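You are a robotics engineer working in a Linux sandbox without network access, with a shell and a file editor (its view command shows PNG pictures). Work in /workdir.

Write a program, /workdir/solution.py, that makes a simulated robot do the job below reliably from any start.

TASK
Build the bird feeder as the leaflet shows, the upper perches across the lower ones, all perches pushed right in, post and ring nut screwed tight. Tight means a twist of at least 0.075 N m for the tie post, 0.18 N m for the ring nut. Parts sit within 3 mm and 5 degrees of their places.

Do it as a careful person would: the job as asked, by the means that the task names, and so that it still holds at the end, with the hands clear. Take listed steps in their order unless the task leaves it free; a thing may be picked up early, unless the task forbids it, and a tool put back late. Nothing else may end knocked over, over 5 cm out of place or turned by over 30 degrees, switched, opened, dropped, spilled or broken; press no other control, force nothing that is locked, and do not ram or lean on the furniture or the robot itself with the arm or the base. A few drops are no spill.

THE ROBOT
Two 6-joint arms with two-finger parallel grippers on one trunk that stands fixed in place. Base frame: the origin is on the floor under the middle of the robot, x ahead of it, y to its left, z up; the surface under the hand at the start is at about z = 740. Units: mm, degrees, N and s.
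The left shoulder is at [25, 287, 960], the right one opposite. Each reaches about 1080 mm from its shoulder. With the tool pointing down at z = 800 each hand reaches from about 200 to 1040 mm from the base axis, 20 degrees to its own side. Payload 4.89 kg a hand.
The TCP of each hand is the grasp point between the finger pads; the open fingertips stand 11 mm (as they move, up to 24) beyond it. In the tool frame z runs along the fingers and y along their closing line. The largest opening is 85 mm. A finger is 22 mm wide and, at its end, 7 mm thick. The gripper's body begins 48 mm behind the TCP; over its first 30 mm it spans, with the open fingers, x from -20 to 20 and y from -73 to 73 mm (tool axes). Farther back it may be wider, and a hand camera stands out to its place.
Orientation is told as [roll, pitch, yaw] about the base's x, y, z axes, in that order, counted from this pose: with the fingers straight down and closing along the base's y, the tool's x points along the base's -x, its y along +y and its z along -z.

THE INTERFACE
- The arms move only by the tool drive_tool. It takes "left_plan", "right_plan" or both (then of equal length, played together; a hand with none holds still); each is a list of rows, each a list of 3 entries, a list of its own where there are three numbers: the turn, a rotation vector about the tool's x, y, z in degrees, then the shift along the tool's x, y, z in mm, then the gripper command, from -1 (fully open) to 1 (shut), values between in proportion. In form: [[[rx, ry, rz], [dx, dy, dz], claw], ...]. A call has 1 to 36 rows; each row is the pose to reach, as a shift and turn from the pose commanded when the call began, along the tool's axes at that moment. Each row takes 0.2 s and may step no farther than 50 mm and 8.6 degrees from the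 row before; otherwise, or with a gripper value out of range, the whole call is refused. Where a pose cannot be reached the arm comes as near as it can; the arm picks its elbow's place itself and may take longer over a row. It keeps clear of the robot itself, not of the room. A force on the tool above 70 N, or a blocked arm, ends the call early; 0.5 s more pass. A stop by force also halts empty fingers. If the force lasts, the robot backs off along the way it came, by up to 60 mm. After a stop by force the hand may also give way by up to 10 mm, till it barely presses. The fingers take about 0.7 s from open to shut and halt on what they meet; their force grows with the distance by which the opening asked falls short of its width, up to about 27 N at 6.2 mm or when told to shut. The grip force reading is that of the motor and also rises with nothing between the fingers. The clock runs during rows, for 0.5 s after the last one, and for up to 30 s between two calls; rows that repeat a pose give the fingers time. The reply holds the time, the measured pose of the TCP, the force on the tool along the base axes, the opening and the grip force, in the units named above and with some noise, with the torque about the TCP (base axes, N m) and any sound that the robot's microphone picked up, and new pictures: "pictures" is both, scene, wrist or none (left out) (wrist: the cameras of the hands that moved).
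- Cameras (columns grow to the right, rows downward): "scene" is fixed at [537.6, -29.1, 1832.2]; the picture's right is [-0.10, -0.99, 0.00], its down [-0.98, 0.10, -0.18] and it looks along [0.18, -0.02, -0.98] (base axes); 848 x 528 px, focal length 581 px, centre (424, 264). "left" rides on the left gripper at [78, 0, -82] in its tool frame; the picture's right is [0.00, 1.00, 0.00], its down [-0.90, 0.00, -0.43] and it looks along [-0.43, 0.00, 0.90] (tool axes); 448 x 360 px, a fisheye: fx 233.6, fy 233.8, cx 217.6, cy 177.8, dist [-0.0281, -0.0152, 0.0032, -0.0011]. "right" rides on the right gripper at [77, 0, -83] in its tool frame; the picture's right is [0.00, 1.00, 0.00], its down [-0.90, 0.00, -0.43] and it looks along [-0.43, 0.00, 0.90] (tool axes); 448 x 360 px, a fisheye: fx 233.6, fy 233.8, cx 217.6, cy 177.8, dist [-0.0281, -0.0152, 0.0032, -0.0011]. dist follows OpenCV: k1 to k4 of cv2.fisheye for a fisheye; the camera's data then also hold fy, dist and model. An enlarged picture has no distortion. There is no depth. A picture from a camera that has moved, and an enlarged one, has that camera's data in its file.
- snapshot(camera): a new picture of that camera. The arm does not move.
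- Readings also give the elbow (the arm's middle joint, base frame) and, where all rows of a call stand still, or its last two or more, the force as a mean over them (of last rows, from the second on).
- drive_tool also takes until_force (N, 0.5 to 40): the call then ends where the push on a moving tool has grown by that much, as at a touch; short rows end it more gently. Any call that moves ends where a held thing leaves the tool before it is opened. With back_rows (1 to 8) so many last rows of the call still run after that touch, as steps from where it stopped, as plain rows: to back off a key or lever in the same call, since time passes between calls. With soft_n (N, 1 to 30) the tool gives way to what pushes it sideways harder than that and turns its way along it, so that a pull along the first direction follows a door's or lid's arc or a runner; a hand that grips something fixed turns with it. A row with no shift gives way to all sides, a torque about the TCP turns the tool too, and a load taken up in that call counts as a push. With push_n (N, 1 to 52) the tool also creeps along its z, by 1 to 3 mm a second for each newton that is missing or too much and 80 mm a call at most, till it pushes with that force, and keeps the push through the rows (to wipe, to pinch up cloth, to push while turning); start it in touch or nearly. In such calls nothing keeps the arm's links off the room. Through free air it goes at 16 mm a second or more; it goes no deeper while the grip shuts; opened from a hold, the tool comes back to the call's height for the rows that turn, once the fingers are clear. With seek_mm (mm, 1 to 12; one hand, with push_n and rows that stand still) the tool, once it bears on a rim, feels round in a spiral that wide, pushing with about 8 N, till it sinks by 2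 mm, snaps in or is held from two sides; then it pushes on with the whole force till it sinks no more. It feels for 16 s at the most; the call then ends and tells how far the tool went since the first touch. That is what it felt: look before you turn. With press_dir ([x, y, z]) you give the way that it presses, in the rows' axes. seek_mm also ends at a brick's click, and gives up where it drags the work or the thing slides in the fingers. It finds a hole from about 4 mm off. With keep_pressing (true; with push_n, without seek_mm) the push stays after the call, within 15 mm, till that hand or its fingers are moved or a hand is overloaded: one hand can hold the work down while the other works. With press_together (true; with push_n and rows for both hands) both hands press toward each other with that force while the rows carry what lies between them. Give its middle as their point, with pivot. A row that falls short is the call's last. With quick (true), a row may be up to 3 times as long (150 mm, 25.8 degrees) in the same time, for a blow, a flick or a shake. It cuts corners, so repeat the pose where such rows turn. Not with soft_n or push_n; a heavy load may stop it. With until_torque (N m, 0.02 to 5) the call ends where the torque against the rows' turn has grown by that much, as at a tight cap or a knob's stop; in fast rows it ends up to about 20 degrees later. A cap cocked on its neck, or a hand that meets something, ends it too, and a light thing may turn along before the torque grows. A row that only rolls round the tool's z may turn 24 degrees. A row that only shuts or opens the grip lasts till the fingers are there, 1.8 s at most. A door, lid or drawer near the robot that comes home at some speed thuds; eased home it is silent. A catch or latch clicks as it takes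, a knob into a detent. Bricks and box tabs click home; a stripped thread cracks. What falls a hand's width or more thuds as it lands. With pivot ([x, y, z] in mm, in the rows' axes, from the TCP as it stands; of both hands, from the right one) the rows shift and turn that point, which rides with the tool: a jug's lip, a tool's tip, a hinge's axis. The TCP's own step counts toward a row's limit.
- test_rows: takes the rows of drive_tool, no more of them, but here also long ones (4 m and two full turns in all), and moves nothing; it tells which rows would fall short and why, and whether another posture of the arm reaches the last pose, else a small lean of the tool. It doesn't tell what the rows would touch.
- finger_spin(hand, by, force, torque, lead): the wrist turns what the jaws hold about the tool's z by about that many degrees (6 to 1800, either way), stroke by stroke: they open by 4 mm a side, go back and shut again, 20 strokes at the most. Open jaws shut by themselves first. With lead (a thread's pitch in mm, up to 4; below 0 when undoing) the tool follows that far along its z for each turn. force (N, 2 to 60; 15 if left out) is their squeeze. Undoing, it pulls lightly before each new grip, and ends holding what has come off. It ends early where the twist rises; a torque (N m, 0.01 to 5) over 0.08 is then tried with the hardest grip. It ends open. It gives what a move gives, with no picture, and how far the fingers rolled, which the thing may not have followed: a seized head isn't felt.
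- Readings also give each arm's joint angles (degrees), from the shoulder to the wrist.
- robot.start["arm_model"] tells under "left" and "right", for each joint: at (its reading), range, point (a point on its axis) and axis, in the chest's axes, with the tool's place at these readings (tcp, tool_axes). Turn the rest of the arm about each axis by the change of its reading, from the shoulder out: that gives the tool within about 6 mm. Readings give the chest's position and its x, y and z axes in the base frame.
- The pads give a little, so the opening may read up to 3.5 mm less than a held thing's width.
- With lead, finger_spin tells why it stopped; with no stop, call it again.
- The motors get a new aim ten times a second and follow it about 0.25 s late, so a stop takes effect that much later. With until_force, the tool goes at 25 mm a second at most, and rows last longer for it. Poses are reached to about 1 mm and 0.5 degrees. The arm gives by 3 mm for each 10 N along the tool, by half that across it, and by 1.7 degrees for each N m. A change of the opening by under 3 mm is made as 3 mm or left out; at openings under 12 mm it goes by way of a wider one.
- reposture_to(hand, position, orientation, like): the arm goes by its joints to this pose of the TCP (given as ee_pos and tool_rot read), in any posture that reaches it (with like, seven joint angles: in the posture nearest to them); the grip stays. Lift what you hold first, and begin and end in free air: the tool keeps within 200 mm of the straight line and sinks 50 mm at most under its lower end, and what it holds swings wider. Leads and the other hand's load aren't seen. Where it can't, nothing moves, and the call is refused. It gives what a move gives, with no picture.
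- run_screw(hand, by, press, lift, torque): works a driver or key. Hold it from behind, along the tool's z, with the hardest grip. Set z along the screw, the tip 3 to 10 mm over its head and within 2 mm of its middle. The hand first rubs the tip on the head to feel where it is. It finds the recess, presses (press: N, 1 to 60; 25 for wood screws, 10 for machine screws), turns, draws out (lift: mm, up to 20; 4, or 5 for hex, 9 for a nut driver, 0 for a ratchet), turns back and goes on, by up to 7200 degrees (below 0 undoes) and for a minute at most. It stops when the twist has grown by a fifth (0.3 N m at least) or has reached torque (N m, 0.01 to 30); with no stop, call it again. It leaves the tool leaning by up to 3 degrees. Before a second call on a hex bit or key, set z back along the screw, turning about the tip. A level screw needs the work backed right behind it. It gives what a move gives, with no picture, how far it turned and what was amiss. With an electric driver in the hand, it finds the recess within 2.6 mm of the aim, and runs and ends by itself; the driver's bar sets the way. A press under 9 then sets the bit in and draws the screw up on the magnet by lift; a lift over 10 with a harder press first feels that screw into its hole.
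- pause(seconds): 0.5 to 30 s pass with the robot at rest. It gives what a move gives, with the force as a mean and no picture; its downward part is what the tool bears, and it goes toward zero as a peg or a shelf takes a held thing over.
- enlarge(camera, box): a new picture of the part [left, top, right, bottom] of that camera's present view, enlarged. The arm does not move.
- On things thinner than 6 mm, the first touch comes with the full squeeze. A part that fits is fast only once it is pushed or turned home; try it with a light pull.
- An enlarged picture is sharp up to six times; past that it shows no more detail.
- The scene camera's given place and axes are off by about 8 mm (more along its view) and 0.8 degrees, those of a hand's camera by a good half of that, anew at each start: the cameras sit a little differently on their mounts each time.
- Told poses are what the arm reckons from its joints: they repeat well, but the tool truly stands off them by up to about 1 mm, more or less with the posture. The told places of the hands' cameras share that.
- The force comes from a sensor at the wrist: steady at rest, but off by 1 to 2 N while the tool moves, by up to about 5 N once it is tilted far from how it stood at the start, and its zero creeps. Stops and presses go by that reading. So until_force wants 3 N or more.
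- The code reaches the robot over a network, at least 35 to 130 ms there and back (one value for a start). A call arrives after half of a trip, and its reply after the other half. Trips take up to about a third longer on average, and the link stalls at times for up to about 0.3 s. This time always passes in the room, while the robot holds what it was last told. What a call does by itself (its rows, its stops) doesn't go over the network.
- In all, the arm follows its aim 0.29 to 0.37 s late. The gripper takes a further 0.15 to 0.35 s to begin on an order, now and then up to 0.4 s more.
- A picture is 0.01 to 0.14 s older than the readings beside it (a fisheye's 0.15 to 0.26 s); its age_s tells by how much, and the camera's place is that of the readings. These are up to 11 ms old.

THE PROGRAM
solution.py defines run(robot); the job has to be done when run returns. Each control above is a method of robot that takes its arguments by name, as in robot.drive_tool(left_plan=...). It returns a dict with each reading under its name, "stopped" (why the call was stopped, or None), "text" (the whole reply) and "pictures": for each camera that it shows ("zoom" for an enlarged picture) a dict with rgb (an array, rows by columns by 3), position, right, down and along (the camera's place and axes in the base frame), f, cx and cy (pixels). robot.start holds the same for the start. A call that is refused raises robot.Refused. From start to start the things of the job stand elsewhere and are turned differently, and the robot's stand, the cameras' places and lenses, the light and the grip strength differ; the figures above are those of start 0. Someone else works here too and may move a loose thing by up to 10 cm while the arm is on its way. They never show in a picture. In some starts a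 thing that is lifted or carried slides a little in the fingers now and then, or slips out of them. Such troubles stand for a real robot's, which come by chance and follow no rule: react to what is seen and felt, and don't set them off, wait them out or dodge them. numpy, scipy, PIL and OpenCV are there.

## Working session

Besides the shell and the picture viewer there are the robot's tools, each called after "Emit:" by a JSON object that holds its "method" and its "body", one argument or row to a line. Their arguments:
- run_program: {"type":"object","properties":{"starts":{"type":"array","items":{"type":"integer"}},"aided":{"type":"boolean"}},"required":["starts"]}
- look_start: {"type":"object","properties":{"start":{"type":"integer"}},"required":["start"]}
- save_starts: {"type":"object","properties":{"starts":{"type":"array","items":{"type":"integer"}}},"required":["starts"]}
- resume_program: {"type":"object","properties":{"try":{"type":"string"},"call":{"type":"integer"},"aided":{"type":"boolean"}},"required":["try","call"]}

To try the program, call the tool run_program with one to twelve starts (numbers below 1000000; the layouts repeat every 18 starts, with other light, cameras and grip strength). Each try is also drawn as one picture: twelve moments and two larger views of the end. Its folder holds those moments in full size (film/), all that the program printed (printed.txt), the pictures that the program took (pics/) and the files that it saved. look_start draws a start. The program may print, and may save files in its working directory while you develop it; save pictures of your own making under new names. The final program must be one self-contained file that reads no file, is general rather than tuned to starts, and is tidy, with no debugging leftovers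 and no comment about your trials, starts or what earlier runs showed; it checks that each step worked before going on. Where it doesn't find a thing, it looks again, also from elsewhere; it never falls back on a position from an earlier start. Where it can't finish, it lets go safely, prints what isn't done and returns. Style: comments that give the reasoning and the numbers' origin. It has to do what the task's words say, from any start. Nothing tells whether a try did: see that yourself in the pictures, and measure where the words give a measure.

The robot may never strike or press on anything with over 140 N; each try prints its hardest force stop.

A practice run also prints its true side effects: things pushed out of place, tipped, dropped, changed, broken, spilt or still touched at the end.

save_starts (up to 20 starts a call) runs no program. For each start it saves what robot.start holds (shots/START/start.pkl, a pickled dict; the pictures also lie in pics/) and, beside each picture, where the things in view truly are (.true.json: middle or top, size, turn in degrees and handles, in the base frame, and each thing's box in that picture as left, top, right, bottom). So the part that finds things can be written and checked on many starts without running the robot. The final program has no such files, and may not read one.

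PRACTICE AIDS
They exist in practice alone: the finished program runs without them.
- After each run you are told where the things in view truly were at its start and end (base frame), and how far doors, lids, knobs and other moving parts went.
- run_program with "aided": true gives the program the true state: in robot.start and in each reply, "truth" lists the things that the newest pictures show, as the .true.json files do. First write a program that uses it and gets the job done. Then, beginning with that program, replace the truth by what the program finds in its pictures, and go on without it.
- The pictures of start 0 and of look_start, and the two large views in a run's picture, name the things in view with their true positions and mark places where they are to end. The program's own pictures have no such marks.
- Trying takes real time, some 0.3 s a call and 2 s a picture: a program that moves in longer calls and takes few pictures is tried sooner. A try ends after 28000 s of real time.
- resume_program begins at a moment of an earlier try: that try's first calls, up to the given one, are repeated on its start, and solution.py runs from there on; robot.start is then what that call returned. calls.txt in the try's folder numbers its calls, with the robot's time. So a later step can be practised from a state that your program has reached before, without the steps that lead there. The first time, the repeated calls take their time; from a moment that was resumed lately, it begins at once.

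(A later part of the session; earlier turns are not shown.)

```bash
cd /workdir; cat src/f_bench.py
```

```text
# ----------------------------------------------------------------- the bench
# What lies where, and how that is found out.

def level(T):
    """A pose with its lean taken out."""
    return pose(rot(Z * np.degrees(np.arctan2(T[1, 0], T[0, 0]))), T[:3, 3])


def on_table(T):
    return shift(Z * (TABLE - T[2, 3])) @ level(T)


def parking(arm):
    """Before the table, out of the scene camera's view of it."""
    return pose(DOWN, [350, 400 * arm.side, 980])


def farness(tools, target):
    """A cost for tool poses: 1 for each 100 mm or 60 degrees from a target."""
    cosine = (np.einsum("...ij,ij", tools[..., :3, :3], target[:3, :3]) - 1) / 2
    return norm(tools[..., :3, 3] - target[:3, 3], axis=-1) / 100 + np.degrees(np.arccos(np.clip(cosine, -1, 1))) / 60


class Bench:
    def __init__(self, robot):
        self.robot = robot
        self.left, self.right = self.arms = Arm(robot, LEFT), Arm(robot, RIGHT)
        self.things, self.dish, self.table = [], None, None
        self.scene_fix = np.eye(4)  # from the scene camera's told place to its true one
        self.calibrated = False
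        self.steadying = None  # the arm that holds the feeder
        self.missed = []  # (kind, place) of parts that turned out not to be there
        self.shunned = []  # tool poses at which taking hold went wrong

    def other(self, arm):
        return self.right if arm is self.left else self.left

    def nearer_arm(self, point):
        return self.left if point[1] > 0 else self.right

    def built(self, kind=None):
        """The feeder's parts, lowest first."""
        things = [thing for thing in self.things if thing.home is not None and kind in (None, thing.kind)]
        return sorted(things, key=lambda thing: thing.home[2, 3])

    def loose(self, kind):
        held = [arm.load for arm in self.arms]
        return [thing for thing in self.things if thing.kind is kind and thing.home is None and thing not in held]

    def cradles(self):
        return [Thing(CRADLE, level(perch.pose)) for perch in self.loose(PERCH) if abs(perch.lowest - RACK_TOP) < 4.5]

    def holders(self, thing):
        """The holder that a thing stands in, as a list."""
        return [holder for holder in self.loose(HOLDER) if thing.kind is POST and near_alike(POST, holder.pose, thing.pose, 15, 15)]

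    def forget(self, thing):
        self.missed.append((thing.kind, thing.middle))
        self.things = [other for other in self.things if other not in [thing] + self.holders(thing)]

    def set_feeder(self, dish_pose):
        for thing in self.built():
            thing.pose = dish_pose @ thing.home

    def room(self, arm, without=(), more=()):
        """The obstacles for an arm. Unless it holds the feeder, the other arm is parked before this one moves."""
        other = self.other(arm)
        clouds = [thing.cloud for thing in self.things + self.cradles() if thing is not arm.load and thing not in without]
        clouds.append(arm_cloud(other.side, other.tool if other is self.steadying else parking(other), other.gap))
        return Room(clouds + list(more), self.table.wall)

    def travel(self, arm, target):
        other = self.other(arm)
        if other is not self.steadying and not other.is_at(parking(other), 15):
            clouds = [arm_cloud(arm.side, arm.tool, arm.gap)]
            other.follow(route(other, parking(other), self.room(other, more=clouds), 0))
        if not arm.is_at(target, 2):
            arm.follow(route(arm, target, self.room(arm), self.table.front if target[0, 3] > 400 else 0))

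    # -- looking over the table

    def mosaic(self):
        """The scene camera's view, enlarged four times over in sixteen tiles."""
        height, width = np.array(self.robot.start["pictures"]["scene"]["rgb"].shape[:2]) // 4
        tiles = [[self.robot.enlarge(camera="scene", box=[int(b) for b in (width * i, height * j, width * (i + 1), height * (j + 1))])
                  ["pictures"]["zoom"] for i in range(4)] for j in range(4)]
        told = Picture.told({**tiles[0][0], "rgb": np.vstack([np.hstack([tile["rgb"] for tile in row]) for row in tiles])})
        return told.seen_from(self.scene_fix @ told.camera)

    def first_look(self):
        """Finds the dish, the table and the parts, and learns how the three cameras really sit."""
        for arm in self.arms:
            if self.table:
                self.travel(arm, parking(arm))
            else:
                # Nothing is known yet, so the hands go back no lower than they are.
                arm.move(shift(Z * max(arm.tool[2, 3] - 980, 0)) @ parking(arm), 40)
                arm.move(parking(arm), 40)
        picture = self.mosaic()
        fits = find(picture, DISH, 1, [], lambda point, margin: 450 < point[0] < 1300 and abs(point[1]) < 700)
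        if not fits:
            raise Trouble("the dish is not to be seen")
        self.dish = Thing(DISH, on_table(fits[0].pose))
        self.dish.home = np.eye(4)
        picture = self.fix_scene(picture, fits[0].pose)
        self.things, self.table = [self.dish], Table(picture, self.dish.middle)
        self.seek(picture, [LEAFLET, POST])
        seen = self.dish.pose
        left, right = (self.calibrate(arm) for arm in self.arms)
        apart = six(inv(left) @ right)
        if norm(apart) > 4:
            raise Trouble("the two hands' cameras disagree about the dish")
        self.dish.pose = on_table(left @ motion(apart / 2))
        picture = self.fix_scene(picture, seen)
        self.things, self.table = [self.dish], Table(picture, self.dish.middle)
        self.seek(picture, KINDS)
        self.calibrated = True

    def fix_scene(self, picture, seen):
        """Moves the scene camera so that the dish, seen near one pose, comes to lie where it is known to be."""
        near = picture.around(apply(seen, DISH.shape.middle), 130)
        fit = locate(near, DISH.shape, pose(self.dish.pose[:3, :3], seen[:3, 3]), shift(seen[:3, 3]), [3, 3, 12, .5, .5, 1.5])
        change = self.dish.pose @ inv(fit.pose)
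        self.scene_fix = change @ self.scene_fix
        return picture.seen_from(change @ picture.camera)

    def seek(self, picture, kinds, hands=()):
        """Looks in a picture for those parts of the given kinds that are not accounted for."""
        def within(kind, point, margin):
            if kind is LEAFLET and not self.table.end + 250 < point[1] < self.table.wall - 250:
                return False  # the wall and the sink beside the table are as white
            misled = sum(other is kind and norm((place - point)[:2]) < 15 for other, place in self.missed)
            return self.table.holds(point, margin) and misled < 2 + len(hands)

        for kind in kinds:
            for sought in (HOLDER, POST) if kind is POST else (kind,):
                wanted = kind.count - sum(thing.kind is kind for thing in self.things)
                known = [(thing.kind.shape, thing.pose) for thing in self.things + self.cradles()] + [arm.hand for arm in hands]
                for fit in find(picture, sought, wanted, known, partial(within, kind)) if wanted else ():
                    self.things += [Thing(kind, fit.pose)] + [Thing(HOLDER, fit.pose)] * (sought is HOLDER)

    def survey(self):
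        """Looks over the table again: keeps what is where it was, and seeks the rest."""
        for arm in self.arms:
            self.travel(arm, parking(arm))
        picture = self.mosaic()
        members = [(thing.kind.shape, thing.home) for thing in self.built() if not thing.kind.shape.clear]
        feeder = Kind("feeder", 1, "green", Shape(members=members), turns(Z, 1), [Z], [])
        near = picture.around(apply(self.dish.pose, feeder.shape.middle), feeder.shape.radius + 30)
        fit = locate(near, feeder.shape, self.dish.pose, shift(self.dish.pose[:3, 3]), [5, 5, 2, .2, .2, 3], tries=10, keep=2)
        if fit.score < LIKELY:
            fit = max(find(picture, feeder, 1, [], self.table.holds) + [fit], key=lambda fit: fit.score)
        if fit.score < .2:
            raise Trouble("the feeder is not to be seen")
        self.set_feeder(on_table(fit.pose))
        for thing in [thing for kind in KINDS for thing in self.loose(kind)]:
            seen = (self.holders(thing) + [thing])[0]
            near = picture.around(seen.middle, seen.kind.shape.radius + 25)
            fit = self.refit(near, seen, [3, 3, 3, 2, 2, 2])
            if fit.score > LIKELY + .06:
                thing.pose = seen.pose = fit.pose
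            elif fit.count > .5 * len(near.lines(seen.kind.shape, seen.pose)[0]):
                # It is gone, unless something else hides it from this camera.
                self.things = [other for other in self.things if other not in (thing, seen)]
        self.seek(picture, KINDS)

    def views_of(self, arm, point, distance):
        """The free and reachable tool poses that have a point in the middle of the hand camera's picture."""
        room, views = self.room(arm), []
        for yaw, tilt, roll in itertools.product(range(-100, 101, 25), (-15, 0, 20, 45), (-20, 0, 20)):
            R = rot(Z * yaw) @ rot(X * roll) @ rot(-Y * tilt) @ DOWN
            tool = pose(R, point - R @ apply(arm.camera, Z * distance))
            q = joints_for(arm.side, tool)
            if not np.isnan(q[0]) and min(room.hand_slack(tool, hand_boxes(0, WIDEST), 40), room.arm_slack(forward(arm.side, q)[1], 40)) > 39:
                views.append(tool)
        return np.array(views).reshape(-1, 4, 4)

    def scout(self, kind):
        """Seeks a part with the hands' cameras, from where one was last missed outward."""
        table, last = self.table, ([self.dish.middle] + [place for other, place in self.missed if other is kind])[-1]
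        spots = block(table.front + np.array([80, 220, 360]), np.arange(table.end + 70, table.wall, 140), (TRAY,))
        for spot in sorted(spots, key=lambda spot: norm((spot - last)[:2])):
            arm = self.nearer_arm(spot)
            views = self.views_of(arm, spot, 290)
            if len(views):
                self.travel(arm, views[(farness(views, arm.tool) - 8 * (views @ arm.camera)[:, 2, 2] ** 2).argmin()])
                self.seek(arm.picture(spot, 125), [kind], [arm])
                if self.loose(kind):
                    return
        raise Trouble(f"a {kind.name} is not to be found")

    # -- looking closely

    def calibrate(self, arm):
        """Views the dish from five sides. The mount is right if all views agree; returns the dish's pose."""
        views = self.views_of(arm, self.dish.middle, 270)
        if len(views) < 5:
            raise Trouble(f"the {arm.name} arm cannot view the dish")
        views = views[views[:, 2, 2] < -.8] if (views[:, 2, 2] < -.8).sum() > 12 else views
        chosen = [views[farness(views, pose(DOWN, self.dish.middle)).argmin()]]
        while len(chosen) < 5:
            chosen.append(views[np.min([farness(views, tool) for tool in chosen], axis=0).argmax()])
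        seen, dish = [], self.dish.pose
        for tool in sorted(chosen, key=lambda tool: joints_for(arm.side, tool)[5]):
            self.travel(arm, tool)
            doubt = 8 if seen else 14
            picture = arm.picture(dish[:3, 3], 100 + 2 * doubt)
            fit = locate(picture, DISH.shape, dish, shift(dish[:3, 3]), [doubt, doubt, 6, 1, 1, 1.5], [arm.hand])
            if fit.score < LIKELY:
                raise Trouble("the dish is not where it was")
            dish = fit.pose
            seen.append((arm.tool, dish))
        flat = on_table(dish)

        def errors(x):
            # Told poses are good to about half a mm and 0.15 degrees, the mounts to 6 mm and 0.6 degrees.
            apart = [six(inv(flat @ motion(x[6:])) @ about(tool, motion(x[:6])) @ T) / [.5, .5, .5, .15, .15, .15] for tool, T in seen]
            return np.r_[np.ravel(apart), x[:6] / [6, 6, 6, .6, .6, .6], x[8:11] / [.5, .1, .1]]

        solved = least_squares(errors, np.zeros(12))
        if np.abs(solved.fun).max() > 6:
            raise Trouble(f"the {arm.name} camera's views of the dish disagree")
        arm.mount = motion(solved.x[:6]) @ arm.mount
        return flat @ motion(solved.x[6:])

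    def refit(self, picture, thing, sigma, frame=None, hands=(), expected=None):
        """The Fit of a thing near its known (or another) pose, leaving out what other things and the hands hide."""
        shape, sight = thing.kind.shape, unit(thing.middle - picture.eye)
        expected = thing.pose if expected is None else expected
        blockers = [arm.hand for arm in self.arms if arm in hands or arm is self.steadying]
        for other in self.things:
            aside = norm(np.cross(other.middle - thing.middle, sight))
            if other is not thing and not other.kind.shape.clear and aside < other.kind.shape.radius + shape.radius:
                if {other.kind, thing.kind} != {POST, HOLDER}:
                    blockers.append((other.kind.shape, other.pose))
        frame = shift(apply(expected, shape.middle)) if frame is None else frame
        return locate(picture, shape, expected, frame, sigma, blockers, tries=16, keep=3)

    def settle(self, picture, thing, fit, hands):
        """One view tells little of a part's distance. If the part lies flat, the height of its floor tells the rest."""
        shape, middle = thing.kind.shape, apply(fit.pose, thing.kind.shape.middle)
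        up = max((fit.pose[:3, :3] @ up for up in thing.kind.ups), key=lambda up: up[2])
        flat = about(shift(middle), turn(unit(np.cross(up, Z)) * angle(up, Z))) @ fit.pose
        lowest, sight, fits = apply(flat, shape.corners)[:, 2].min(), unit(middle - picture.eye), []
        for floor in {HOLDER: [TRAY], PERCH: [RACK_TOP, TRAY, TABLE]}.get(thing.kind, [TRAY, TABLE]):
            if angle(up, Z) < 5 and abs(floor - lowest) < 7:
                expected = shift(sight * (floor - lowest) / min(sight[2], -.3)) @ flat
                fits.append(self.refit(picture, thing, [2, 2, .3, .3, .3, 2], None, hands, expected))
        return max([other for other in fits if other.score > .87 * fit.score], key=lambda other: other.score, default=fit)

    def look_at_part(self, arm, thing):
        """Measures a loose part and its neighbours from nearby."""
        # The post's ends hardly show, so it is measured by its holder.
        seen = (self.holders(thing) + [thing])[0]
        kind, radius = seen.kind, seen.kind.shape.radius
        picture = arm.picture(seen.middle, radius + 15)
        fit = self.refit(picture, seen, [4, 4, 4, 4, 4, 4], hands=[arm])
        if len(kind.ups) > 2 and (radius < 30 or fit.score < SURE):
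            # From above, a small part's ways of lying are easily mixed up.
            known = [(other.kind.shape, other.pose) for other in self.things if other is not thing]
            rival = recognise(picture, kind, kind.ups, thing.middle, known + [arm.hand])
            if rival and rival.merit > fit.score - .05 and not near_alike(kind, rival.pose, fit.pose, 3, 6):
                fit = max(fit, self.refit(picture, thing, [2] * 6, None, [arm], rival.pose), key=lambda fit: fit.score)
        if fit.score < LIKELY:
            self.forget(thing)
            raise Trouble(f"a {thing.kind.name} is not where it was")
        thing.pose = seen.pose = self.settle(picture, seen, fit, [arm]).pose
        neighbours = [other for k in (ROOF, COLLAR, PORT, NUT, WASHER, TUBE) for other in self.loose(k) if other is not thing
                      and norm(other.middle - thing.middle) < min(radius, 45) + other.kind.shape.radius + 25]
        if neighbours and seen is thing:
            picture = arm.picture(thing.middle, 120)
            for other in neighbours:
                fit = self.refit(picture, other, [3, 3, 3, 2, 2, 2], hands=[arm])
                if fit.score > LIKELY and fit.count > 150:
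                    other.pose = fit.pose

    def look_at_feeder(self, arm, member, doubt, spot=None, radius=None):
        """Measures one of the feeder's parts (or just a spot of it) and moves the rest along; tells if it was seen."""
        spot = member.middle if spot is None else spot
        picture = arm.picture(spot, (radius or member.kind.shape.radius) + 2 * doubt)
        fit = self.refit(picture, member, [doubt, doubt, 1.5, .4, .4, .7 * doubt], shift(spot), [arm])
        if fit.score > LIKELY - .05:
            self.set_feeder(fit.pose @ inv(member.home))
        return fit.score > LIKELY - .05

    def look_at_dish(self, arm):
        if not self.look_at_feeder(arm, self.dish, 3):
            raise Trouble("the feeder is not where it was")

    def look_at_load(self, arm):
        """Measures how the held part sits. The pads fix it along their closing line, and against all turns but one."""
        thing, pads = arm.load, arm.tool @ shift(Z * 12)
        picture = arm.picture(thing.middle, thing.kind.shape.radius + 8)
        fit = self.refit(picture, thing, [.6, .5, .6, .5, 1, .5], pads, [arm], arm.tool @ arm.taken)
        slid = self.refit(picture, thing, [5, .7, 5, 2, 8, 2], pads, [arm])
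        if slid.score > fit.score + .04:
            fit, arm.taken = slid, inv(arm.tool) @ slid.pose
        if fit.score < LIKELY - .05:
            raise Trouble(f"the {thing.kind.name} does not sit in the hand as it did")
        thing.pose, arm.hold = fit.pose, inv(arm.tool) @ fit.pose
```

```bash
cd /workdir; cat src/g_hands.py
```

```text
# ------------------------------------------------------------------ handling
# The moves that every step is made of.

def from_above(height, width):
    """The one grasp that can spin a round part: along its axis, with the fingertips at that height on it."""
    return np.array([pose(DOWN, Z * (height + fingertip(width)))]), np.array([width]), np.zeros(1)


SPIN_GRASP = {POST: from_above(166, 13), NUT: from_above(3, 24)}


class Hands(Bench):
    def close_on(self, arm, tool, width):
        """From the standoff, goes in and shuts the jaws."""
        arm.open_to(width + OPEN)
        arm.move(tool @ shift(-Z * STANDOFF))
        if arm.feel(tool, 5, 5) > 2.5:
            self.shunned.append(tool)
            arm.move(tool @ shift(-Z * STANDOFF))
            raise Trouble("a finger met something on its way in")
        arm.grip(0)
        # The pads give, so the opening may read up to 3.5 mm under the width.
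        if not width - 4.5 < arm.gap < width + 2:
            self.shunned.append(tool)
            shut = arm.gap
            self.let_go(arm, max(width, shut))
            raise Trouble(f"the jaws shut to {shut:.0f} mm on a part of {width:.0f} mm")
        arm.width = arm.gap

    def let_go(self, arm, width=None):
        arm.load = None
        arm.open_to(min((width or arm.width) + OPEN, WIDEST))
        if self.steadying is arm:
            self.steadying = None
        arm.move(arm.tool @ shift(-Z * STANDOFF), 12)

    def wariness(self, tools):
        """A cost for grasps that are like one that went wrong."""
        return sum((4 * (farness(tools, tool) < .2) for tool in self.shunned), np.zeros(len(tools)))

    def reach_for(self, arm, plan_for, look):
        """Goes to the standoff of a plan, looks, and plans again, until what it sees from there bears the plan out.

        plan_for(extra) plans with a further cost for the tool's poses. Tells whether the hand has taken hold.
        """
        plan = plan_for(self.wariness)
        for looks in range(5):
            if plan is None:
                break
            standoff = plan[2][0] @ shift(-Z * STANDOFF)
            if looks and farness(arm.tool, standoff) < .4:
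                self.close_on(arm, plan[2][0], plan[1])
                return True
            self.travel(arm, standoff)
            arm.open_to(plan[1] + OPEN)
            look()
            here = arm.tool @ shift(Z * STANDOFF)
            plan = plan_for(lambda tools: self.wariness(tools) + np.minimum(farness(tools, here), 1) * (2 + 2 * looks))
        return False

    # -- loose parts

    def lying_site(self, arm, thing, extra):
        # What is threaded on the post has to rise over its tip.
        posts = [post for post in self.built(POST) if norm((post.middle - thing.middle)[:2]) < 15]
        rise = max([45] + [apply(post.pose, POST.shape.corners)[:, 2].max() + 15 - thing.lowest for post in posts])
        lift = [shift(Z * up) for up in np.linspace(0, rise, int(rise / 30) + 2)]
        floor = np.clip(thing.lowest, TABLE, TRAY)
        return Site([thing.pose @ S for S in thing.kind.alike], lift, self.room(arm, [thing]), floor, extra)

    def free_site(self, arm, kind, side):
        """Free, flat places near one side of the feeder to lay a part down, best the way up that it is built in."""
        table, radius = self.table, kind.shape.radius
        grid = block(table.xs, table.ys, (0,)).reshape(len(table.xs), -1, 3)
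        flat = 4 * np.maximum(*(cv2.distanceTransform(mask.astype(np.uint8), cv2.DIST_L2, 5) for mask in (table.bare, ~table.bare)))
        points = np.vstack([thing.cloud[::4] for thing in self.things + self.cradles() if thing is not arm.load])
        apart = cKDTree(points[:, :2]).query(grid[..., :2], distance_upper_bound=radius + 90)[0]
        cost = norm(grid[..., :2] - self.dish.pose[:2, 3] - [20, 220 * side], axis=2) / 150 + np.maximum(radius + 90 - apart, 0) / 15
        inside = (grid[..., 0] > table.front + radius + 30) & (grid[..., 0] < table.front + 400) & (grid[..., 1] < table.wall - 150)
        cost[~inside | (grid[..., 1] < table.end + 100) | (flat < .8 * radius) | (apart < radius + 12)] = np.inf
        # The post would not stand on its foot.
        ups, poses, bias = kind.ups[1:] if kind is POST else kind.ups, [], []
        for _ in range(3):
            cell = np.unravel_index(cost.argmin(), cost.shape)
            for up in ups:
                lying = resting_poses(kind, up, TABLE if table.bare[cell] else TRAY)[0]
                for yaw, S in itertools.product(range(0, 360, 30), kind.alike[::6] if len(kind.alike) == ROUND else kind.alike):
                    poses.append(shift(grid[cell]) @ turn(Z * yaw) @ lying @ S)
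                    bias.append(cost[cell] + angle(up, Z) / 12)
            cost[norm(grid - grid[cell], axis=2) < 70] = np.inf
        return Site(poses, [shift(Z * up) for up in (0, 45)], self.room(arm), TABLE, None, np.array(bias))

    def take(self, kind, arms, site_for):
        """Takes the part of a kind, and by the arm, that suits site_for(arm) best; tells whether it did."""
        things = self.loose(kind)
        # One that lies on the feeder is in the way of any other.
        things = [thing for thing in things if np.abs(apply(inv(self.dish.pose), thing.middle)[:2]).max() < 45] or things
        best = (np.inf,)
        for arm in arms:
            site = site_for(arm)
            for thing in things:
                plan = choose(arm.side, grasps_of(kind), [self.lying_site(arm, thing, self.wariness), site], best[0] - .3)
                best = (plan[0], arm, thing, site) if plan else best
        if np.isinf(best[0]):
            return False
        _, arm, thing, site = best
        before = thing.pose
        if not self.reach_for(arm, lambda extra: choose(arm.side, grasps_of(kind), [self.lying_site(arm, thing, extra), site]),
                              lambda: self.look_at_part(arm, thing)):
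            # Seen from nearby it lies otherwise, so the choice is open again.
            return not np.allclose(before, thing.pose, atol=1.5) and self.take(kind, arms, site_for)
        lift = self.lying_site(arm, thing, None).way[-1]
        arm.load = thing
        arm.hold = arm.taken = inv(arm.tool) @ thing.pose
        arm.move(lift @ arm.tool, 8)
        return True

    def lay(self, arm, side):
        """Puts the load down at a free place."""
        plan = choose(arm.side, arm.grasp, [self.free_site(arm, arm.load.kind, side)])
        if plan is None:
            raise Trouble(f"there is no place to put the {arm.load.kind.name} down")
        self.travel(arm, shift(Z * 45) @ plan[2][0])
        # It may be a tray's height lower than it looked.
        arm.feel(shift(Z * (TABLE - TRAY - 4)) @ plan[2][0], 4, 2.5)
        self.let_go(arm)

    def fetch(self, kind, arms, site_for):
        """Gets a part into one of the given hands, held so that it suits site_for(arm); returns the arm and the plan.

        A part that lies badly for that is first laid down in a better way, and None is returned.
        """
        if not any(arm.load for arm in self.arms):
            if not self.loose(kind):
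                self.free_feeder()
                self.scout(kind)
                return None
            if not self.take(kind, arms, site_for):
                self.free_feeder()
                if not self.take(kind, self.arms, lambda arm: self.free_site(arm, kind, arms[0].side)):
                    for thing in self.loose(kind):
                        self.forget(thing)
                    raise Trouble(f"no {kind.name} can be taken")
        arm = self.left if self.left.load else self.right
        plan = arm in arms and arm.load.kind is kind and choose(arm.side, arm.grasp, [site_for(arm)])
        if plan:
            return arm, plan
        self.free_feeder()
        self.lay(arm, arms[0].side)
        return None

    # -- the feeder as a whole

    def free_feeder(self):
        if self.steadying:
            self.let_go(self.steadying)

    def hold_feeder(self, arm, member, grasps, way=lambda dish: [np.eye(4)], more=(), cost=lambda tools: 0):
        """Takes hold of one of the feeder's parts, so as to allow the motions way(the dish's pose)."""
        def plan_for(extra):
            moves = way(self.dish.pose)
            room = self.room(arm, self.built() if len(moves) > 1 else [member], more)
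            site = Site([member.pose @ S for S in member.kind.alike], moves, room, TABLE, lambda tools: extra(tools) + cost(tools))
            return choose(arm.side, grasps, [site])

        if arm.load:
            self.lay(arm, arm.side)
        if not self.reach_for(arm, plan_for, lambda: self.look_at_dish(arm)):
            raise Trouble(f"there is no safe way to take hold of the {member.kind.name}")

    def move_feeder(self, member, grasps, place, yaw, lift):
        """Carries the feeder, just off the table, to a place and a heading."""
        def way(dish):
            swing = (yaw - six(level(dish))[5] + 180) % 360 - 180
            moves = [shift(share * (np.r_[place, 0] - dish[:3, 3] * [1, 1, 0])) @ about(shift(dish[:3, 3]), turn(Z * swing * share))
                     for share in np.linspace(0, 1, 7)]
            return [np.eye(4)] + [shift(Z * lift) @ move for move in moves] + moves[-1:]

        arm = self.nearer_arm(self.dish.middle)
        self.hold_feeder(arm, member, grasps, way)
        hold, poses = inv(arm.tool) @ self.dish.pose, [move @ arm.tool for move in way(self.dish.pose)]
        steps = [A @ motion(six(inv(A) @ B) * share) for A, B in zip(poses[1:-2], poses[2:-1]) for share in np.arange(1, 6) / 5]
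        try:
            arm.follow(arm.line(poses[1], 4) + steps)
        finally:
            arm.feel(shift(Z * (poses[0][2, 3] - 1 - arm.tool[2, 3])) @ arm.tool, 4, 2.5)
            self.set_feeder(on_table(arm.tool @ hold))
            self.let_go(arm)
        self.look_at_dish(arm)

    def face(self, direction, side):
        """Turns the feeder by its post until a direction, given in the dish's axes, points at an arm's side."""
        if angle(self.dish.pose[:3, :3] @ direction, Y * side) > 12:
            self.free_feeder()
            yaw = 90 * side - np.degrees(np.arctan2(direction[1], direction[0]))
            self.move_feeder(self.built(POST)[0], SPIN_GRASP[POST], self.dish.pose[:2, 3], yaw, 7)

    def steady(self, members, more=(), height=None):
        """Has the left hand hold the feeder by one of the given parts, from its own side, and if need be near a height."""
        def cost(tools):
            pads = tools[:, 2, 3] + 10 * tools[:, 2, 2]
            return 3 * np.maximum(.6 + tools[:, 1, 2], 0) + (np.abs(pads - height) / 12 if height else 0)

        if self.steadying is None:
            plans = [choose(LEFT, grasps_of(member.kind), [Site([member.pose @ S for S in member.kind.alike], [np.eye(4)],
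                                                                self.room(self.left, [member], more), TABLE, cost)]) for member in members]
            member = members[int(np.argmin([plan[0] if plan else np.inf for plan in plans]))]
            self.hold_feeder(self.left, member, grasps_of(member.kind), more=more, cost=cost)
            self.steadying = self.left
```

```bash
cd /workdir; cat src/h_job.py; cat dev/harness.py; cat lg
```

```text
# ------------------------------------------------------------------- the job
# Places are in the dish's axes, as the parts' sizes stack up.

POST_TOP = 250
# The task asks for 0.075 and 0.18 N m; a third more leaves room for the sensor's error.
TORQUE = {POST: .11, NUT: .24}


class Job(Hands):
    def aim(self, arm, home, offset):
        """The tool's pose that has the held part at an offset from its home."""
        return self.dish.pose @ shift(offset) @ home @ inv(arm.hold)

    def short_of(self, thing, home, out):
        """How far a part still is from its home, along the way out."""
        return float((apply(inv(self.dish.pose), thing.middle) - apply(home, thing.kind.shape.middle)) @ out)

    def bring(self, kind, homes, out, clear, arms):
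        """Fetches a part and brings it clear mm out from one of its homes; returns the arm and that home, or None."""
        homes = [home @ S for home in homes for S in kind.alike]

        def site_for(arm):
            way = [shift(self.dish.pose[:3, :3] @ out * d) for d in np.linspace(0, clear, int(clear / 30) + 2)]
            return Site([self.dish.pose @ home for home in homes], way, self.room(arm))

        fetched = self.fetch(kind, arms, site_for)
        if fetched:
            arm, home = fetched[0], homes[fetched[1][3][0]]
            self.travel(arm, self.aim(arm, home, out * clear))
            self.look_at_load(arm)
            return arm, home
        return None

    def push_in(self, arm, home, out, gate, seat, forces, look):
        """Moves the load home from gate mm out, where it meets its host; it is in once it is within seat mm.

        forces: the pushes to try in turn, once it has entered. look() measures the host.
        """
        way = self.dish.pose[:3, :3] @ -out
        for tries in range(4):
            if tries:
                arm.feel(self.aim(arm, home, out * (gate + 5)), 10, 3)
                self.look_at_load(arm)
            look()
            arm.move(self.aim(arm, home, out * (gate + 3)))
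            for force in forces:
                # The arm gives by 3 mm for each 10 N, so it aims that much and some more beyond the seat.
                arm.feel(self.aim(arm, home, out * -(2 + .4 * force)), force, 1.5)
                if tries and self.short_of(arm.load, home, out) > max(gate - 3, seat):
                    arm.seek(way, 1 + tries, 10)
                left = self.short_of(arm.load, home, out)
                _log("   left", round(left, 1), force)
                if left < seat:
                    return
                if left > gate - 3:
                    break
        raise Trouble(f"the {arm.load.kind.name} does not go home")

    def build_in(self, arm, home):
        thing = arm.load
        thing.home = home
        self.let_go(arm)

    def put_on(self, kind, homes, host, entry, gate, arms, seat=1.2):
        """Lowers a part onto the feeder. entry, gate: heights over home where it passes the post's tip, and meets its host."""
        brought = self.bring(kind, homes, Z, entry + 15, arms)
        if not brought:
            return None
        arm, home = brought
        self.look_at_dish(arm)
        try:
            if entry > gate:
                post = self.built(POST)[0]
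                arm.move(self.aim(arm, home, Z * (entry + 5)))
                self.look_at_feeder(arm, post, 1.5, apply(post.pose, Z * 215), 30)
                arm.move(self.aim(arm, home, Z * (entry + 4)))
                if arm.feel(self.aim(arm, home, Z * (gate + 5)), 5, 5) > 2:
                    arm.seek(-Z, 3, 8)
                    if arm.feel(self.aim(arm, home, Z * (gate + 5)), 5, 5) > 2:
                        raise Trouble(f"the {kind.name} caught on the post")
                self.look_at_load(arm)
            self.push_in(arm, home, Z, gate, seat, (8,) if kind in TORQUE else (8, 20, 35), lambda: self.look_at_feeder(arm, host, 1.5))
        except Trouble:
            self.withdraw(arm, home, Z, entry + 15)
            raise
        self.build_in(arm, home)
        return arm

    def withdraw(self, arm, home, out, clear):
        """Takes the load out again the way it came; if it is stuck, it is left for the check to judge."""
        if not arm.is_empty:
            way = self.dish.pose[:3, :3] @ out * (clear - self.short_of(arm.load, home, out))
            if arm.feel(shift(way) @ arm.tool, 12, 5) > 5:
                self.build_in(arm, home)

    def check(self, arm, thing, out):
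        """Looks at a part that was let go; returns how far it stands out. One that sits amiss counts as loose again."""
        shape = thing.kind.shape
        for looks in range(3):
            if looks or arm is None:
                self.free_feeder()
                arm = arm or self.nearer_arm(thing.middle)
                views = self.views_of(arm, thing.middle, 190)
                if not len(views):
                    raise Trouble(f"the {thing.kind.name} cannot be viewed")
                self.travel(arm, views[np.abs(farness(views, arm.tool) - 1.5).argmin()])
            self.look_at_dish(arm)
            # The post's height shows only at its upper end.
            spot = apply(thing.pose, Z * 205) if thing.kind is POST else thing.middle
            picture = arm.picture(spot, min(shape.radius, 70) + 12)
            frame = pose(self.dish.pose[:3, :3], spot)
            fit = self.refit(picture, thing, [.6, .6, .6, .5, .5, .5], frame, [arm])
            along = self.refit(picture, thing, np.r_[.6 + 3 * np.abs(out), .5, .5, .5], frame, [arm])
            amiss = self.refit(picture, thing, [3, 3, 5, 5, 5, 5], frame, [arm])
            _log("   check", thing.kind.name, [(round(f.score, 2), six(inv(frame) @ f.pose @ inv(thing.pose) @ frame)) for f in (fit, along, amiss)])
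            if amiss.score > max(fit.score, along.score, LIKELY) + .08 and not near_alike(thing.kind, amiss.pose, thing.pose, 2.5, 4):
                thing.home, thing.pose = None, amiss.pose
                raise Trouble(f"the {thing.kind.name} sits askew")
            best = along if along.score > fit.score + .02 else fit
            if best.score > LIKELY - .05:
                return self.short_of(Thing(thing.kind, best.pose), thing.home, out)
        self.forget(thing)
        raise Trouble(f"the {thing.kind.name} is not in its place")

    def unchecked(self, kind):
        return next((thing for thing in self.built(kind) if not thing.done), None)

    def fit(self, kind, *how):
        """Puts a part on, as put_on does, and makes sure that it has gone right down."""
        arm = None if self.unchecked(kind) else self.put_on(kind, *how)
        thing = self.unchecked(kind)
        if thing:
            high = self.check(arm, thing, Z)
            if high > 2:
                thing.home, thing.pose = None, shift(Z * high) @ thing.pose
                raise Trouble(f"the {kind.name} stands {high:.0f} mm high")
            thing.done = True

    def screw_on(self, kind, home, host, gate, seat, handles):
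        """Sets a part on its thread and spins it tight, while the left hand keeps the feeder from turning along."""
        arm, at, grasp = self.right, self.dish.pose @ home, SPIN_GRASP[kind]
        sweep = [arm_cloud(RIGHT, at @ turn(Z * a) @ grasp[0][0], grasp[1][0] + OPEN)[::3] for a in range(0, 360, 30)]
        self.steady(handles, sweep + [apply(at, kind.shape.skin)])
        if not self.unchecked(kind) and not self.put_on(kind, [home], host, gate, gate, [arm], seat):
            return
        thing = self.unchecked(kind)
        self.set_feeder(self.dish.pose)
        # The wrist starts in the middle of its range, to have room for long strokes.
        self.hold_feeder(arm, thing, grasp, cost=lambda tools: np.abs(joints_for(arm.side, tools)[:, 5]) / 30)
        for _ in range(5):
            reply = arm.read(self.robot.finger_spin(hand=arm.name, by=1800, force=20, torque=TORQUE[kind], lead=1))
            if reply["stopped"]:
                break
        self.let_go(arm)
        self.free_feeder()
        high = self.check(arm, thing, Z)
        if high > 2 or "torque asked for" not in (reply["stopped"] or ""):
            raise Trouble(f"the {kind.name} is not tight yet")
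        thing.done = True

    # -- the leaflet's steps

    def set_dish(self):
        """Step 1. The dish goes to bare table, square to the robot, as near to both arms as there is room for."""
        table = self.table
        points = np.vstack([thing.cloud for thing in self.things if thing is not self.dish])
        grid = block(table.xs, table.ys, (0,))[:, :2].reshape(len(table.xs), -1, 2)
        own = np.abs(apply(inv(self.dish.pose), np.insert(grid, 2, TABLE, axis=2))[..., :2]).max(2) < 80
        bare = (table.bare | own) & (grid[..., 0] > table.front + 5)
        free = cv2.distanceTransform(bare.astype(np.uint8), cv2.DIST_L2, 5) * 4
        apart = cKDTree(points[::5, :2]).query(grid, distance_upper_bound=160)[0]
        reach = np.maximum(*(norm(grid - PAN[:2] * [1, side], axis=2) for side in (LEFT, RIGHT)))
        # Its corners sweep a circle of 95 mm when it is turned; parts that are left beside it need room for a finger.
        cost = reach + 8 * np.maximum(105 - np.minimum(free, apart), 0) + 1.5 * np.maximum(140 - apart, 0)
        cost += .1 * norm(grid - self.dish.pose[:2, 3], axis=2)
        place = grid[np.unravel_index(cost.argmin(), cost.shape)]
        passed = cKDTree(np.linspace(self.dish.pose[:2, 3], place, 20)).query(points[:, :2])[0] < 100
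        lift = points[passed, 2].max(initial=TRAY) + 5 - TABLE
        self.move_feeder(self.dish, grasps_of(DISH), place, round(six(self.dish.pose)[5] / 90) * 90, lift)
        self.dish.done = True

    def fit_post(self):
        """Step 2. The stud stands 12 mm high, and its thread takes the post for the last 4 of them."""
        self.screw_on(POST, shift(Z * 16), self.dish, 12, 7, [self.dish])

    def fit_collar(self, storey):
        """Steps 3 and 7."""
        if storey == 0:
            homes, host = [shift(Z * 18) @ turn(Z * a) for a in (0, 90)], self.dish
        else:
            host = self.built(COLLAR)[0]
            homes = [shift(Z * 88) @ host.home @ turn(Z * 90)]
        self.fit(COLLAR, homes, host, POST_TOP - homes[0][2, 3], 8, self.arms)

    def open_side(self, kind, storey, side):
        """Turns a slotted wall that still lacks a part of this kind to an arm; returns its collar and its axes (x outward)."""
        collar = self.built(COLLAR)[storey]
        walls = [collar.home @ S for S in COLLAR.alike]
        taken = [thing.home[:3, 3] for thing in self.built(kind) if thing.done]
        walls = [W for W in walls if all(norm(place - apply(W, [45, 0, 30])) > 35 for place in taken)]
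        wall = max(walls, key=lambda W: side * (self.dish.pose @ W)[1, 0])
        self.face(wall[:3, 0], side)
        return collar, wall

    def fit_port(self, storey):
        """Steps 4 and 8."""
        collar, wall = self.open_side(PORT, storey, LEFT)
        self.fit(PORT, [wall @ shift([33.17, 0, 41.55])], collar, 28, 28, [self.left])

    def fit_perch(self, storey):
        """Steps 5 and 9. The left hand holds the collar against the push."""
        collar, wall = self.open_side(PERCH, storey, RIGHT)
        arm, out, home = self.right, wall[:3, 0], wall @ shift([48.7, 0, 18])
        self.steady([collar], height=TABLE + home[2, 3])
        if not self.unchecked(PERCH):
            brought = self.bring(PERCH, [home], out, 30, [arm])
            if not brought:
                return
            home = brought[1]
            try:
                self.push_in(arm, home, out, 17, 11, (6,), lambda: self.look_at_feeder(arm, self.dish, 1.5))
            except Trouble:
                self.withdraw(arm, home, out, 30)
                raise
            for d in (8, 6, 4, 2, 0, -2, -4, -6, -8):
                arm.drive([self.aim(arm, home, out * d)] * 3)
                _log("   perch", d, round(self.short_of(arm.load, home, out), 1), arm.force)
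            self.build_in(arm, home)
        perch = self.unchecked(PERCH)
        self.free_feeder()
        high = self.check(arm, perch, out)
        perch.done = True

    def fit_tube(self, storey):
        """Steps 6 and 10."""
        host = self.built(COLLAR)[storey]
        home = shift(Z * 56) @ host.home
        self.fit(TUBE, [home], host, POST_TOP - home[2, 3], 8, self.arms)

    def fit_roof(self):
        """Step 11."""
        self.fit(ROOF, [shift(Z * 195)], self.built(COLLAR)[1], POST_TOP - 195, 7, self.arms[::-1])

    def fit_washer(self):
        """Step 12."""
        self.fit(WASHER, [shift(Z * 231)], self.built(ROOF)[0], POST_TOP - 231, POST_TOP - 231, self.arms[::-1])

    def fit_nut(self):
        """Step 13."""
        self.screw_on(NUT, shift(Z * 240), self.built(ROOF)[0], 10, 8, self.built(COLLAR) + self.built(TUBE))

    def steps_left(self):
        """(name, action) of the steps that are still to do, in the leaflet's order."""
        steps = [(DISH, self.set_dish), (POST, self.fit_post)]
        for storey in (0, 1):
            steps += [(kind, partial(action, storey)) for kind, action in (
                (COLLAR, self.fit_collar), (PORT, self.fit_port), (PORT, self.fit_port),
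                (PERCH, self.fit_perch), (PERCH, self.fit_perch), (TUBE, self.fit_tube))]
        steps += [(ROOF, self.fit_roof), (WASHER, self.fit_washer), (NUT, self.fit_nut)]
        left = [] if self.calibrated else [("first look", self.first_look)]
        for k, (kind, action) in enumerate(steps):
            number = sum(earlier is kind for earlier, _ in steps[:k + 1])
            if sum(thing.done for thing in self.built(kind)) < number:
                left.append((kind.name + (f" {number}" if kind.count > 1 else ""), action))
        return left

    def recover(self, troubles):
        """After trouble: frees the hands as far as need be, and looks over the table again."""
        for arm in self.arms:
            if arm.load and arm.read(self.robot.pause(seconds=1)) and arm.is_empty:
                self.forget(arm.load)
                self.let_go(arm)
        self.free_feeder()
        for arm in self.arms:
            if arm.load:
                # Left in the hand it would be carried off the table, and a new grip may be a better one.
                self.lay(arm, arm.side)
        if self.calibrated:
            self.survey()

    def finish(self):
        """Leaves the hands empty and clear of the work."""
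        self.free_feeder()
        for arm in self.arms:
            if arm.load:
                arm.feel(shift(Z * (TABLE - arm.load.lowest)) @ arm.tool, 4, 5)
                self.let_go(arm)
        if self.table:
            for arm in self.arms:
                self.travel(arm, parking(arm))

    def work(self, rounds=10):
        """Does the next step; tells whether it got done in so many rounds."""
        name, troubled = self.steps_left()[0][0], False
        for _ in range(rounds):
            try:
                if troubled:
                    self.recover(troubled)
                troubled = False
                self.steps_left()[0][1]()
            except (Trouble, self.robot.Refused) as trouble:
                print(f"{name}: {trouble}")
                troubled = True
            if name not in dict(self.steps_left()):
                return True
        return False


# ======================================================== development harness
import pickle as _pk, time as _tm, os as _os, traceback as _tb, glob as _gl, json as _js
np.set_printoptions(precision=1, suppress=True, linewidth=200)
_LOG = open('log.txt', 'w', buffering=1)
def _log(*a): _print(*a, file=_LOG)
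_KINDS = {k.name + str(k.count): k for k in KINDS + [HOLDER, CRADLE]}
class _Proxy:
    def __init__(s, r): s._r = r; s.n = 0; s.start = r.start; s.Refused = r.Refused; s.truth = None; s.t = 0
    def __getattr__(s, name):
        f = getattr(s._r, name)
        def g(**kw):
            s.n += 1
            r = f(**kw)
            if r.get('truth'): s.truth = r['truth']
            s.t = r.get('time_s', s.t)
            if name not in ('enlarge', 'snapshot'):
                sd = 'left' if 'left_plan' in kw or kw.get('hand') == 'left' else 'right'
                rows = kw.get(sd + '_plan')
                o = {k: v for k, v in kw.items() if not k.endswith('_plan')}
                extra = [l.split('; the commanded')[0] for l in r['text'].split('\n') if l.strip() and not l.startswith(('left_', 'right_', 'chest', 'time', 'truth')) and 'joints allow' not in l]
                _log(f"  #{s.n} {s.t:.0f}s {sd[0]} {len(rows) if rows else name} {o or ''} p{np.array(r[sd+'_ee_pos'])} r{np.array(r[sd+'_tool_rot']).round()} F{np.array(r[sd+'_contact_force'])} g{r[sd+'_finger_gap']}", *extra)
            return r
        return g
def _flat(o, memo):
    """classes of the solution cannot be pickled by name here, so they are stored as tagged dicts"""
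    if isinstance(o, _Proxy): return ('@robot',)
    if isinstance(o, Kind): return ('@kind', o.name + str(o.count))
    if type(o).__name__ in ('Job', 'Arm', 'Thing', 'Table'):
        if id(o) in memo: return ('@ref', id(o))
        memo[id(o)] = 1
        return ('@obj', id(o), type(o).__name__, {k: _flat(v, memo) for k, v in o.__dict__.items()})
    if isinstance(o, (list, tuple)): return ('@seq', type(o).__name__, [_flat(v, memo) for v in o])
    return ('@val', o)
def _unflat(o, memo):
    if o[0] == '@robot': return _ROBOT
    if o[0] == '@kind': return _KINDS[o[1]]
    if o[0] == '@ref': return memo[o[1]]
    if o[0] == '@obj':
        x = memo[o[1]] = object.__new__(globals()[o[2]])
        for k, v in o[3].items(): setattr(x, k, _unflat(v, memo))
        return x
    if o[0] == '@seq': return {'list': list, 'tuple': tuple}[o[1]](_unflat(v, memo) for v in o[2])
    return o[1]
def _draw(p, items, name):
    im = ((p.rgb[:, :, ::-1] / 255.) ** .6 * 255).astype(np.uint8); sc = min(2, 900 / p.size.max())
    im = cv2.resize(im, None, fx=sc, fy=sc, interpolation=cv2.INTER_CUBIC)
    for sh, T, bl in items:
        for x, y in p.lines(sh, T, bl)[1]:
            cv2.circle(im, (int(((x + .5) * sc - .5) * 16), int(((y + .5) * sc - .5) * 16)), 10, (0, 0, 255), -1, cv2.LINE_AA, 4)
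    _os.makedirs('fits', exist_ok=True); cv2.imwrite(f'fits/{name}.jpg', im)
_locate, _depth = locate, [0]
_NAMES = {id(k.shape): k.name for k in KINDS}
def locate(picture, shape, expected, frame, sigma, blockers=(), tries=24, keep=4):
    t0 = _tm.time(); fit = _locate(picture, shape, expected, frame, sigma, blockers, tries, keep)
    if not _depth[0]:
        nm = _NAMES.get(id(shape), 'feeder'); c = apply(fit.pose, shape.middle); tr = ''
        if _ROBOT.truth:
            e = min((c - t['centre'] for t in _ROBOT.truth), key=norm); tr = f'vs truth {e}' if norm(e) < 15 else ''
        _log(f"  #{_ROBOT.n} fit {nm} {fit.score:.2f} n{fit.count} at {c} moved {six(inv(frame) @ fit.pose @ inv(expected) @ frame)} {tr} {_tm.time()-t0:.1f}s")
        if picture.size.max() <= 448:
            _draw(picture, [(shape, fit.pose, blockers)], f'{_ROBOT.n:04d}_{nm.replace(" ", "")}')
            if KEEP:
                _pk.dump(dict(rgb=picture.rgb, camera=picture.camera, f=picture.f, centre=picture.centre, pose=fit.pose, expected=expected, frame=frame, sigma=sigma,
                          blockers=[(_NAMES.get(id(s)) or round(float(np.abs(s.solids[0][:, 1]).min() * 2)), T) for s, T in blockers]), open(f'fits/{_ROBOT.n:04d}_{nm.replace(" ", "")}.pkl', 'wb'))
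    return fit
_recognise = recognise
def recognise(picture, kind, ups, spot, known):
    _depth[0] += 1
    try: fit = _recognise(picture, kind, ups, spot, known)
    finally: _depth[0] -= 1
    if fit and fit.merit > .3: _log(f"  recognised {kind.name} {fit.merit:.2f} at {apply(fit.pose, kind.shape.middle)} up {fit.pose[2,:3]}")
    return fit
_choose = choose
def choose(side, grasps, sites, limit=np.inf):
    t0 = _tm.time(); p = _choose(side, grasps, sites, limit)
    _log(f"  plan {'LR'[side<0]}", p and f"{p[0]:.1f} " + ' '.join(f"z{T[:3,2]} x{T[:3,0]}" for T in p[2]), f"{_tm.time()-t0:.1f}s")
    return p
_route = route
def route(*a):
    t0 = _tm.time(); r = _route(*a)
    if _tm.time() - t0 > 2: _log(f'  route {len(r)} rows {_tm.time()-t0:.1f}s')
    return r
def run(robot):
    global _ROBOT
    _ROBOT = _Proxy(robot); first = 0
    if RESUME:
        first, _ROBOT.n, flat = _pk.load(open(f'/workdir/runs/{RESUME[0]}/ck{RESUME[1]}.pkl', 'rb'))
        job = _unflat(flat, {})
        if 'scene' not in robot.start.get('pictures', {}): _ROBOT.start = {**robot.start, 'pictures': {'scene': {'rgb': np.zeros((528, 848, 3))}}}
    else:
        job = Job(_ROBOT)
    t0 = _tm.time()
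    # checkpoints of older versions
    for t in job.things: t.__dict__.setdefault('done', t.home is not None)
    for k, v in dict(calibrated=True, missed=[], shunned=[]).items(): job.__dict__.setdefault(k, v)
    while True:
        left = job.steps_left(); k = 18 - len(left)
        _pk.dump((k, _ROBOT.n, _flat(job, {})), open(f'ck{k}.pkl', 'wb'))
        _log(f'=== {k} {left[0][0] if left else "end"} call {_ROBOT.n} sim {_ROBOT.t:.0f}s real {_tm.time()-t0:.0f}s')
        if not left or k >= (LAST or 99):
            EXTRA(job)
            if not left: job.finish()
            break
        try:
            if not job.work(ROUNDS): print('GAVE UP', k, left[0][0]); break
        except Exception:
            _log(_tb.format_exc()); print('FAILED', k, left[0][0], _tb.format_exc()[-400:]); break
    _log('mounts', [six(a.mount).round(2).tolist() for a in job.arms])
_print = print
def print(*a, **k):
    _print(*a, **k)
    if not k: _log('!!!', *a)
#!/bin/bash
# lg RUN FROMSTEP [TOSTEP] : compact log
d=$(ls -d /workdir/runs/$1* | head -1)
awk -v a=$2 -v b=${3:-99} '/^=== /{on=($2>=a && $2<=b)} on' $d/log.txt | sed -E 's/; the commanded pose is now the measured one//g; s/stopped in row [0-9]+ \((left|right) hand\)/STOP/; s/ +/ /g; s/\[ /[/g; s/ [0-9.]+s$//' | cut -c1-${W:-200}
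```

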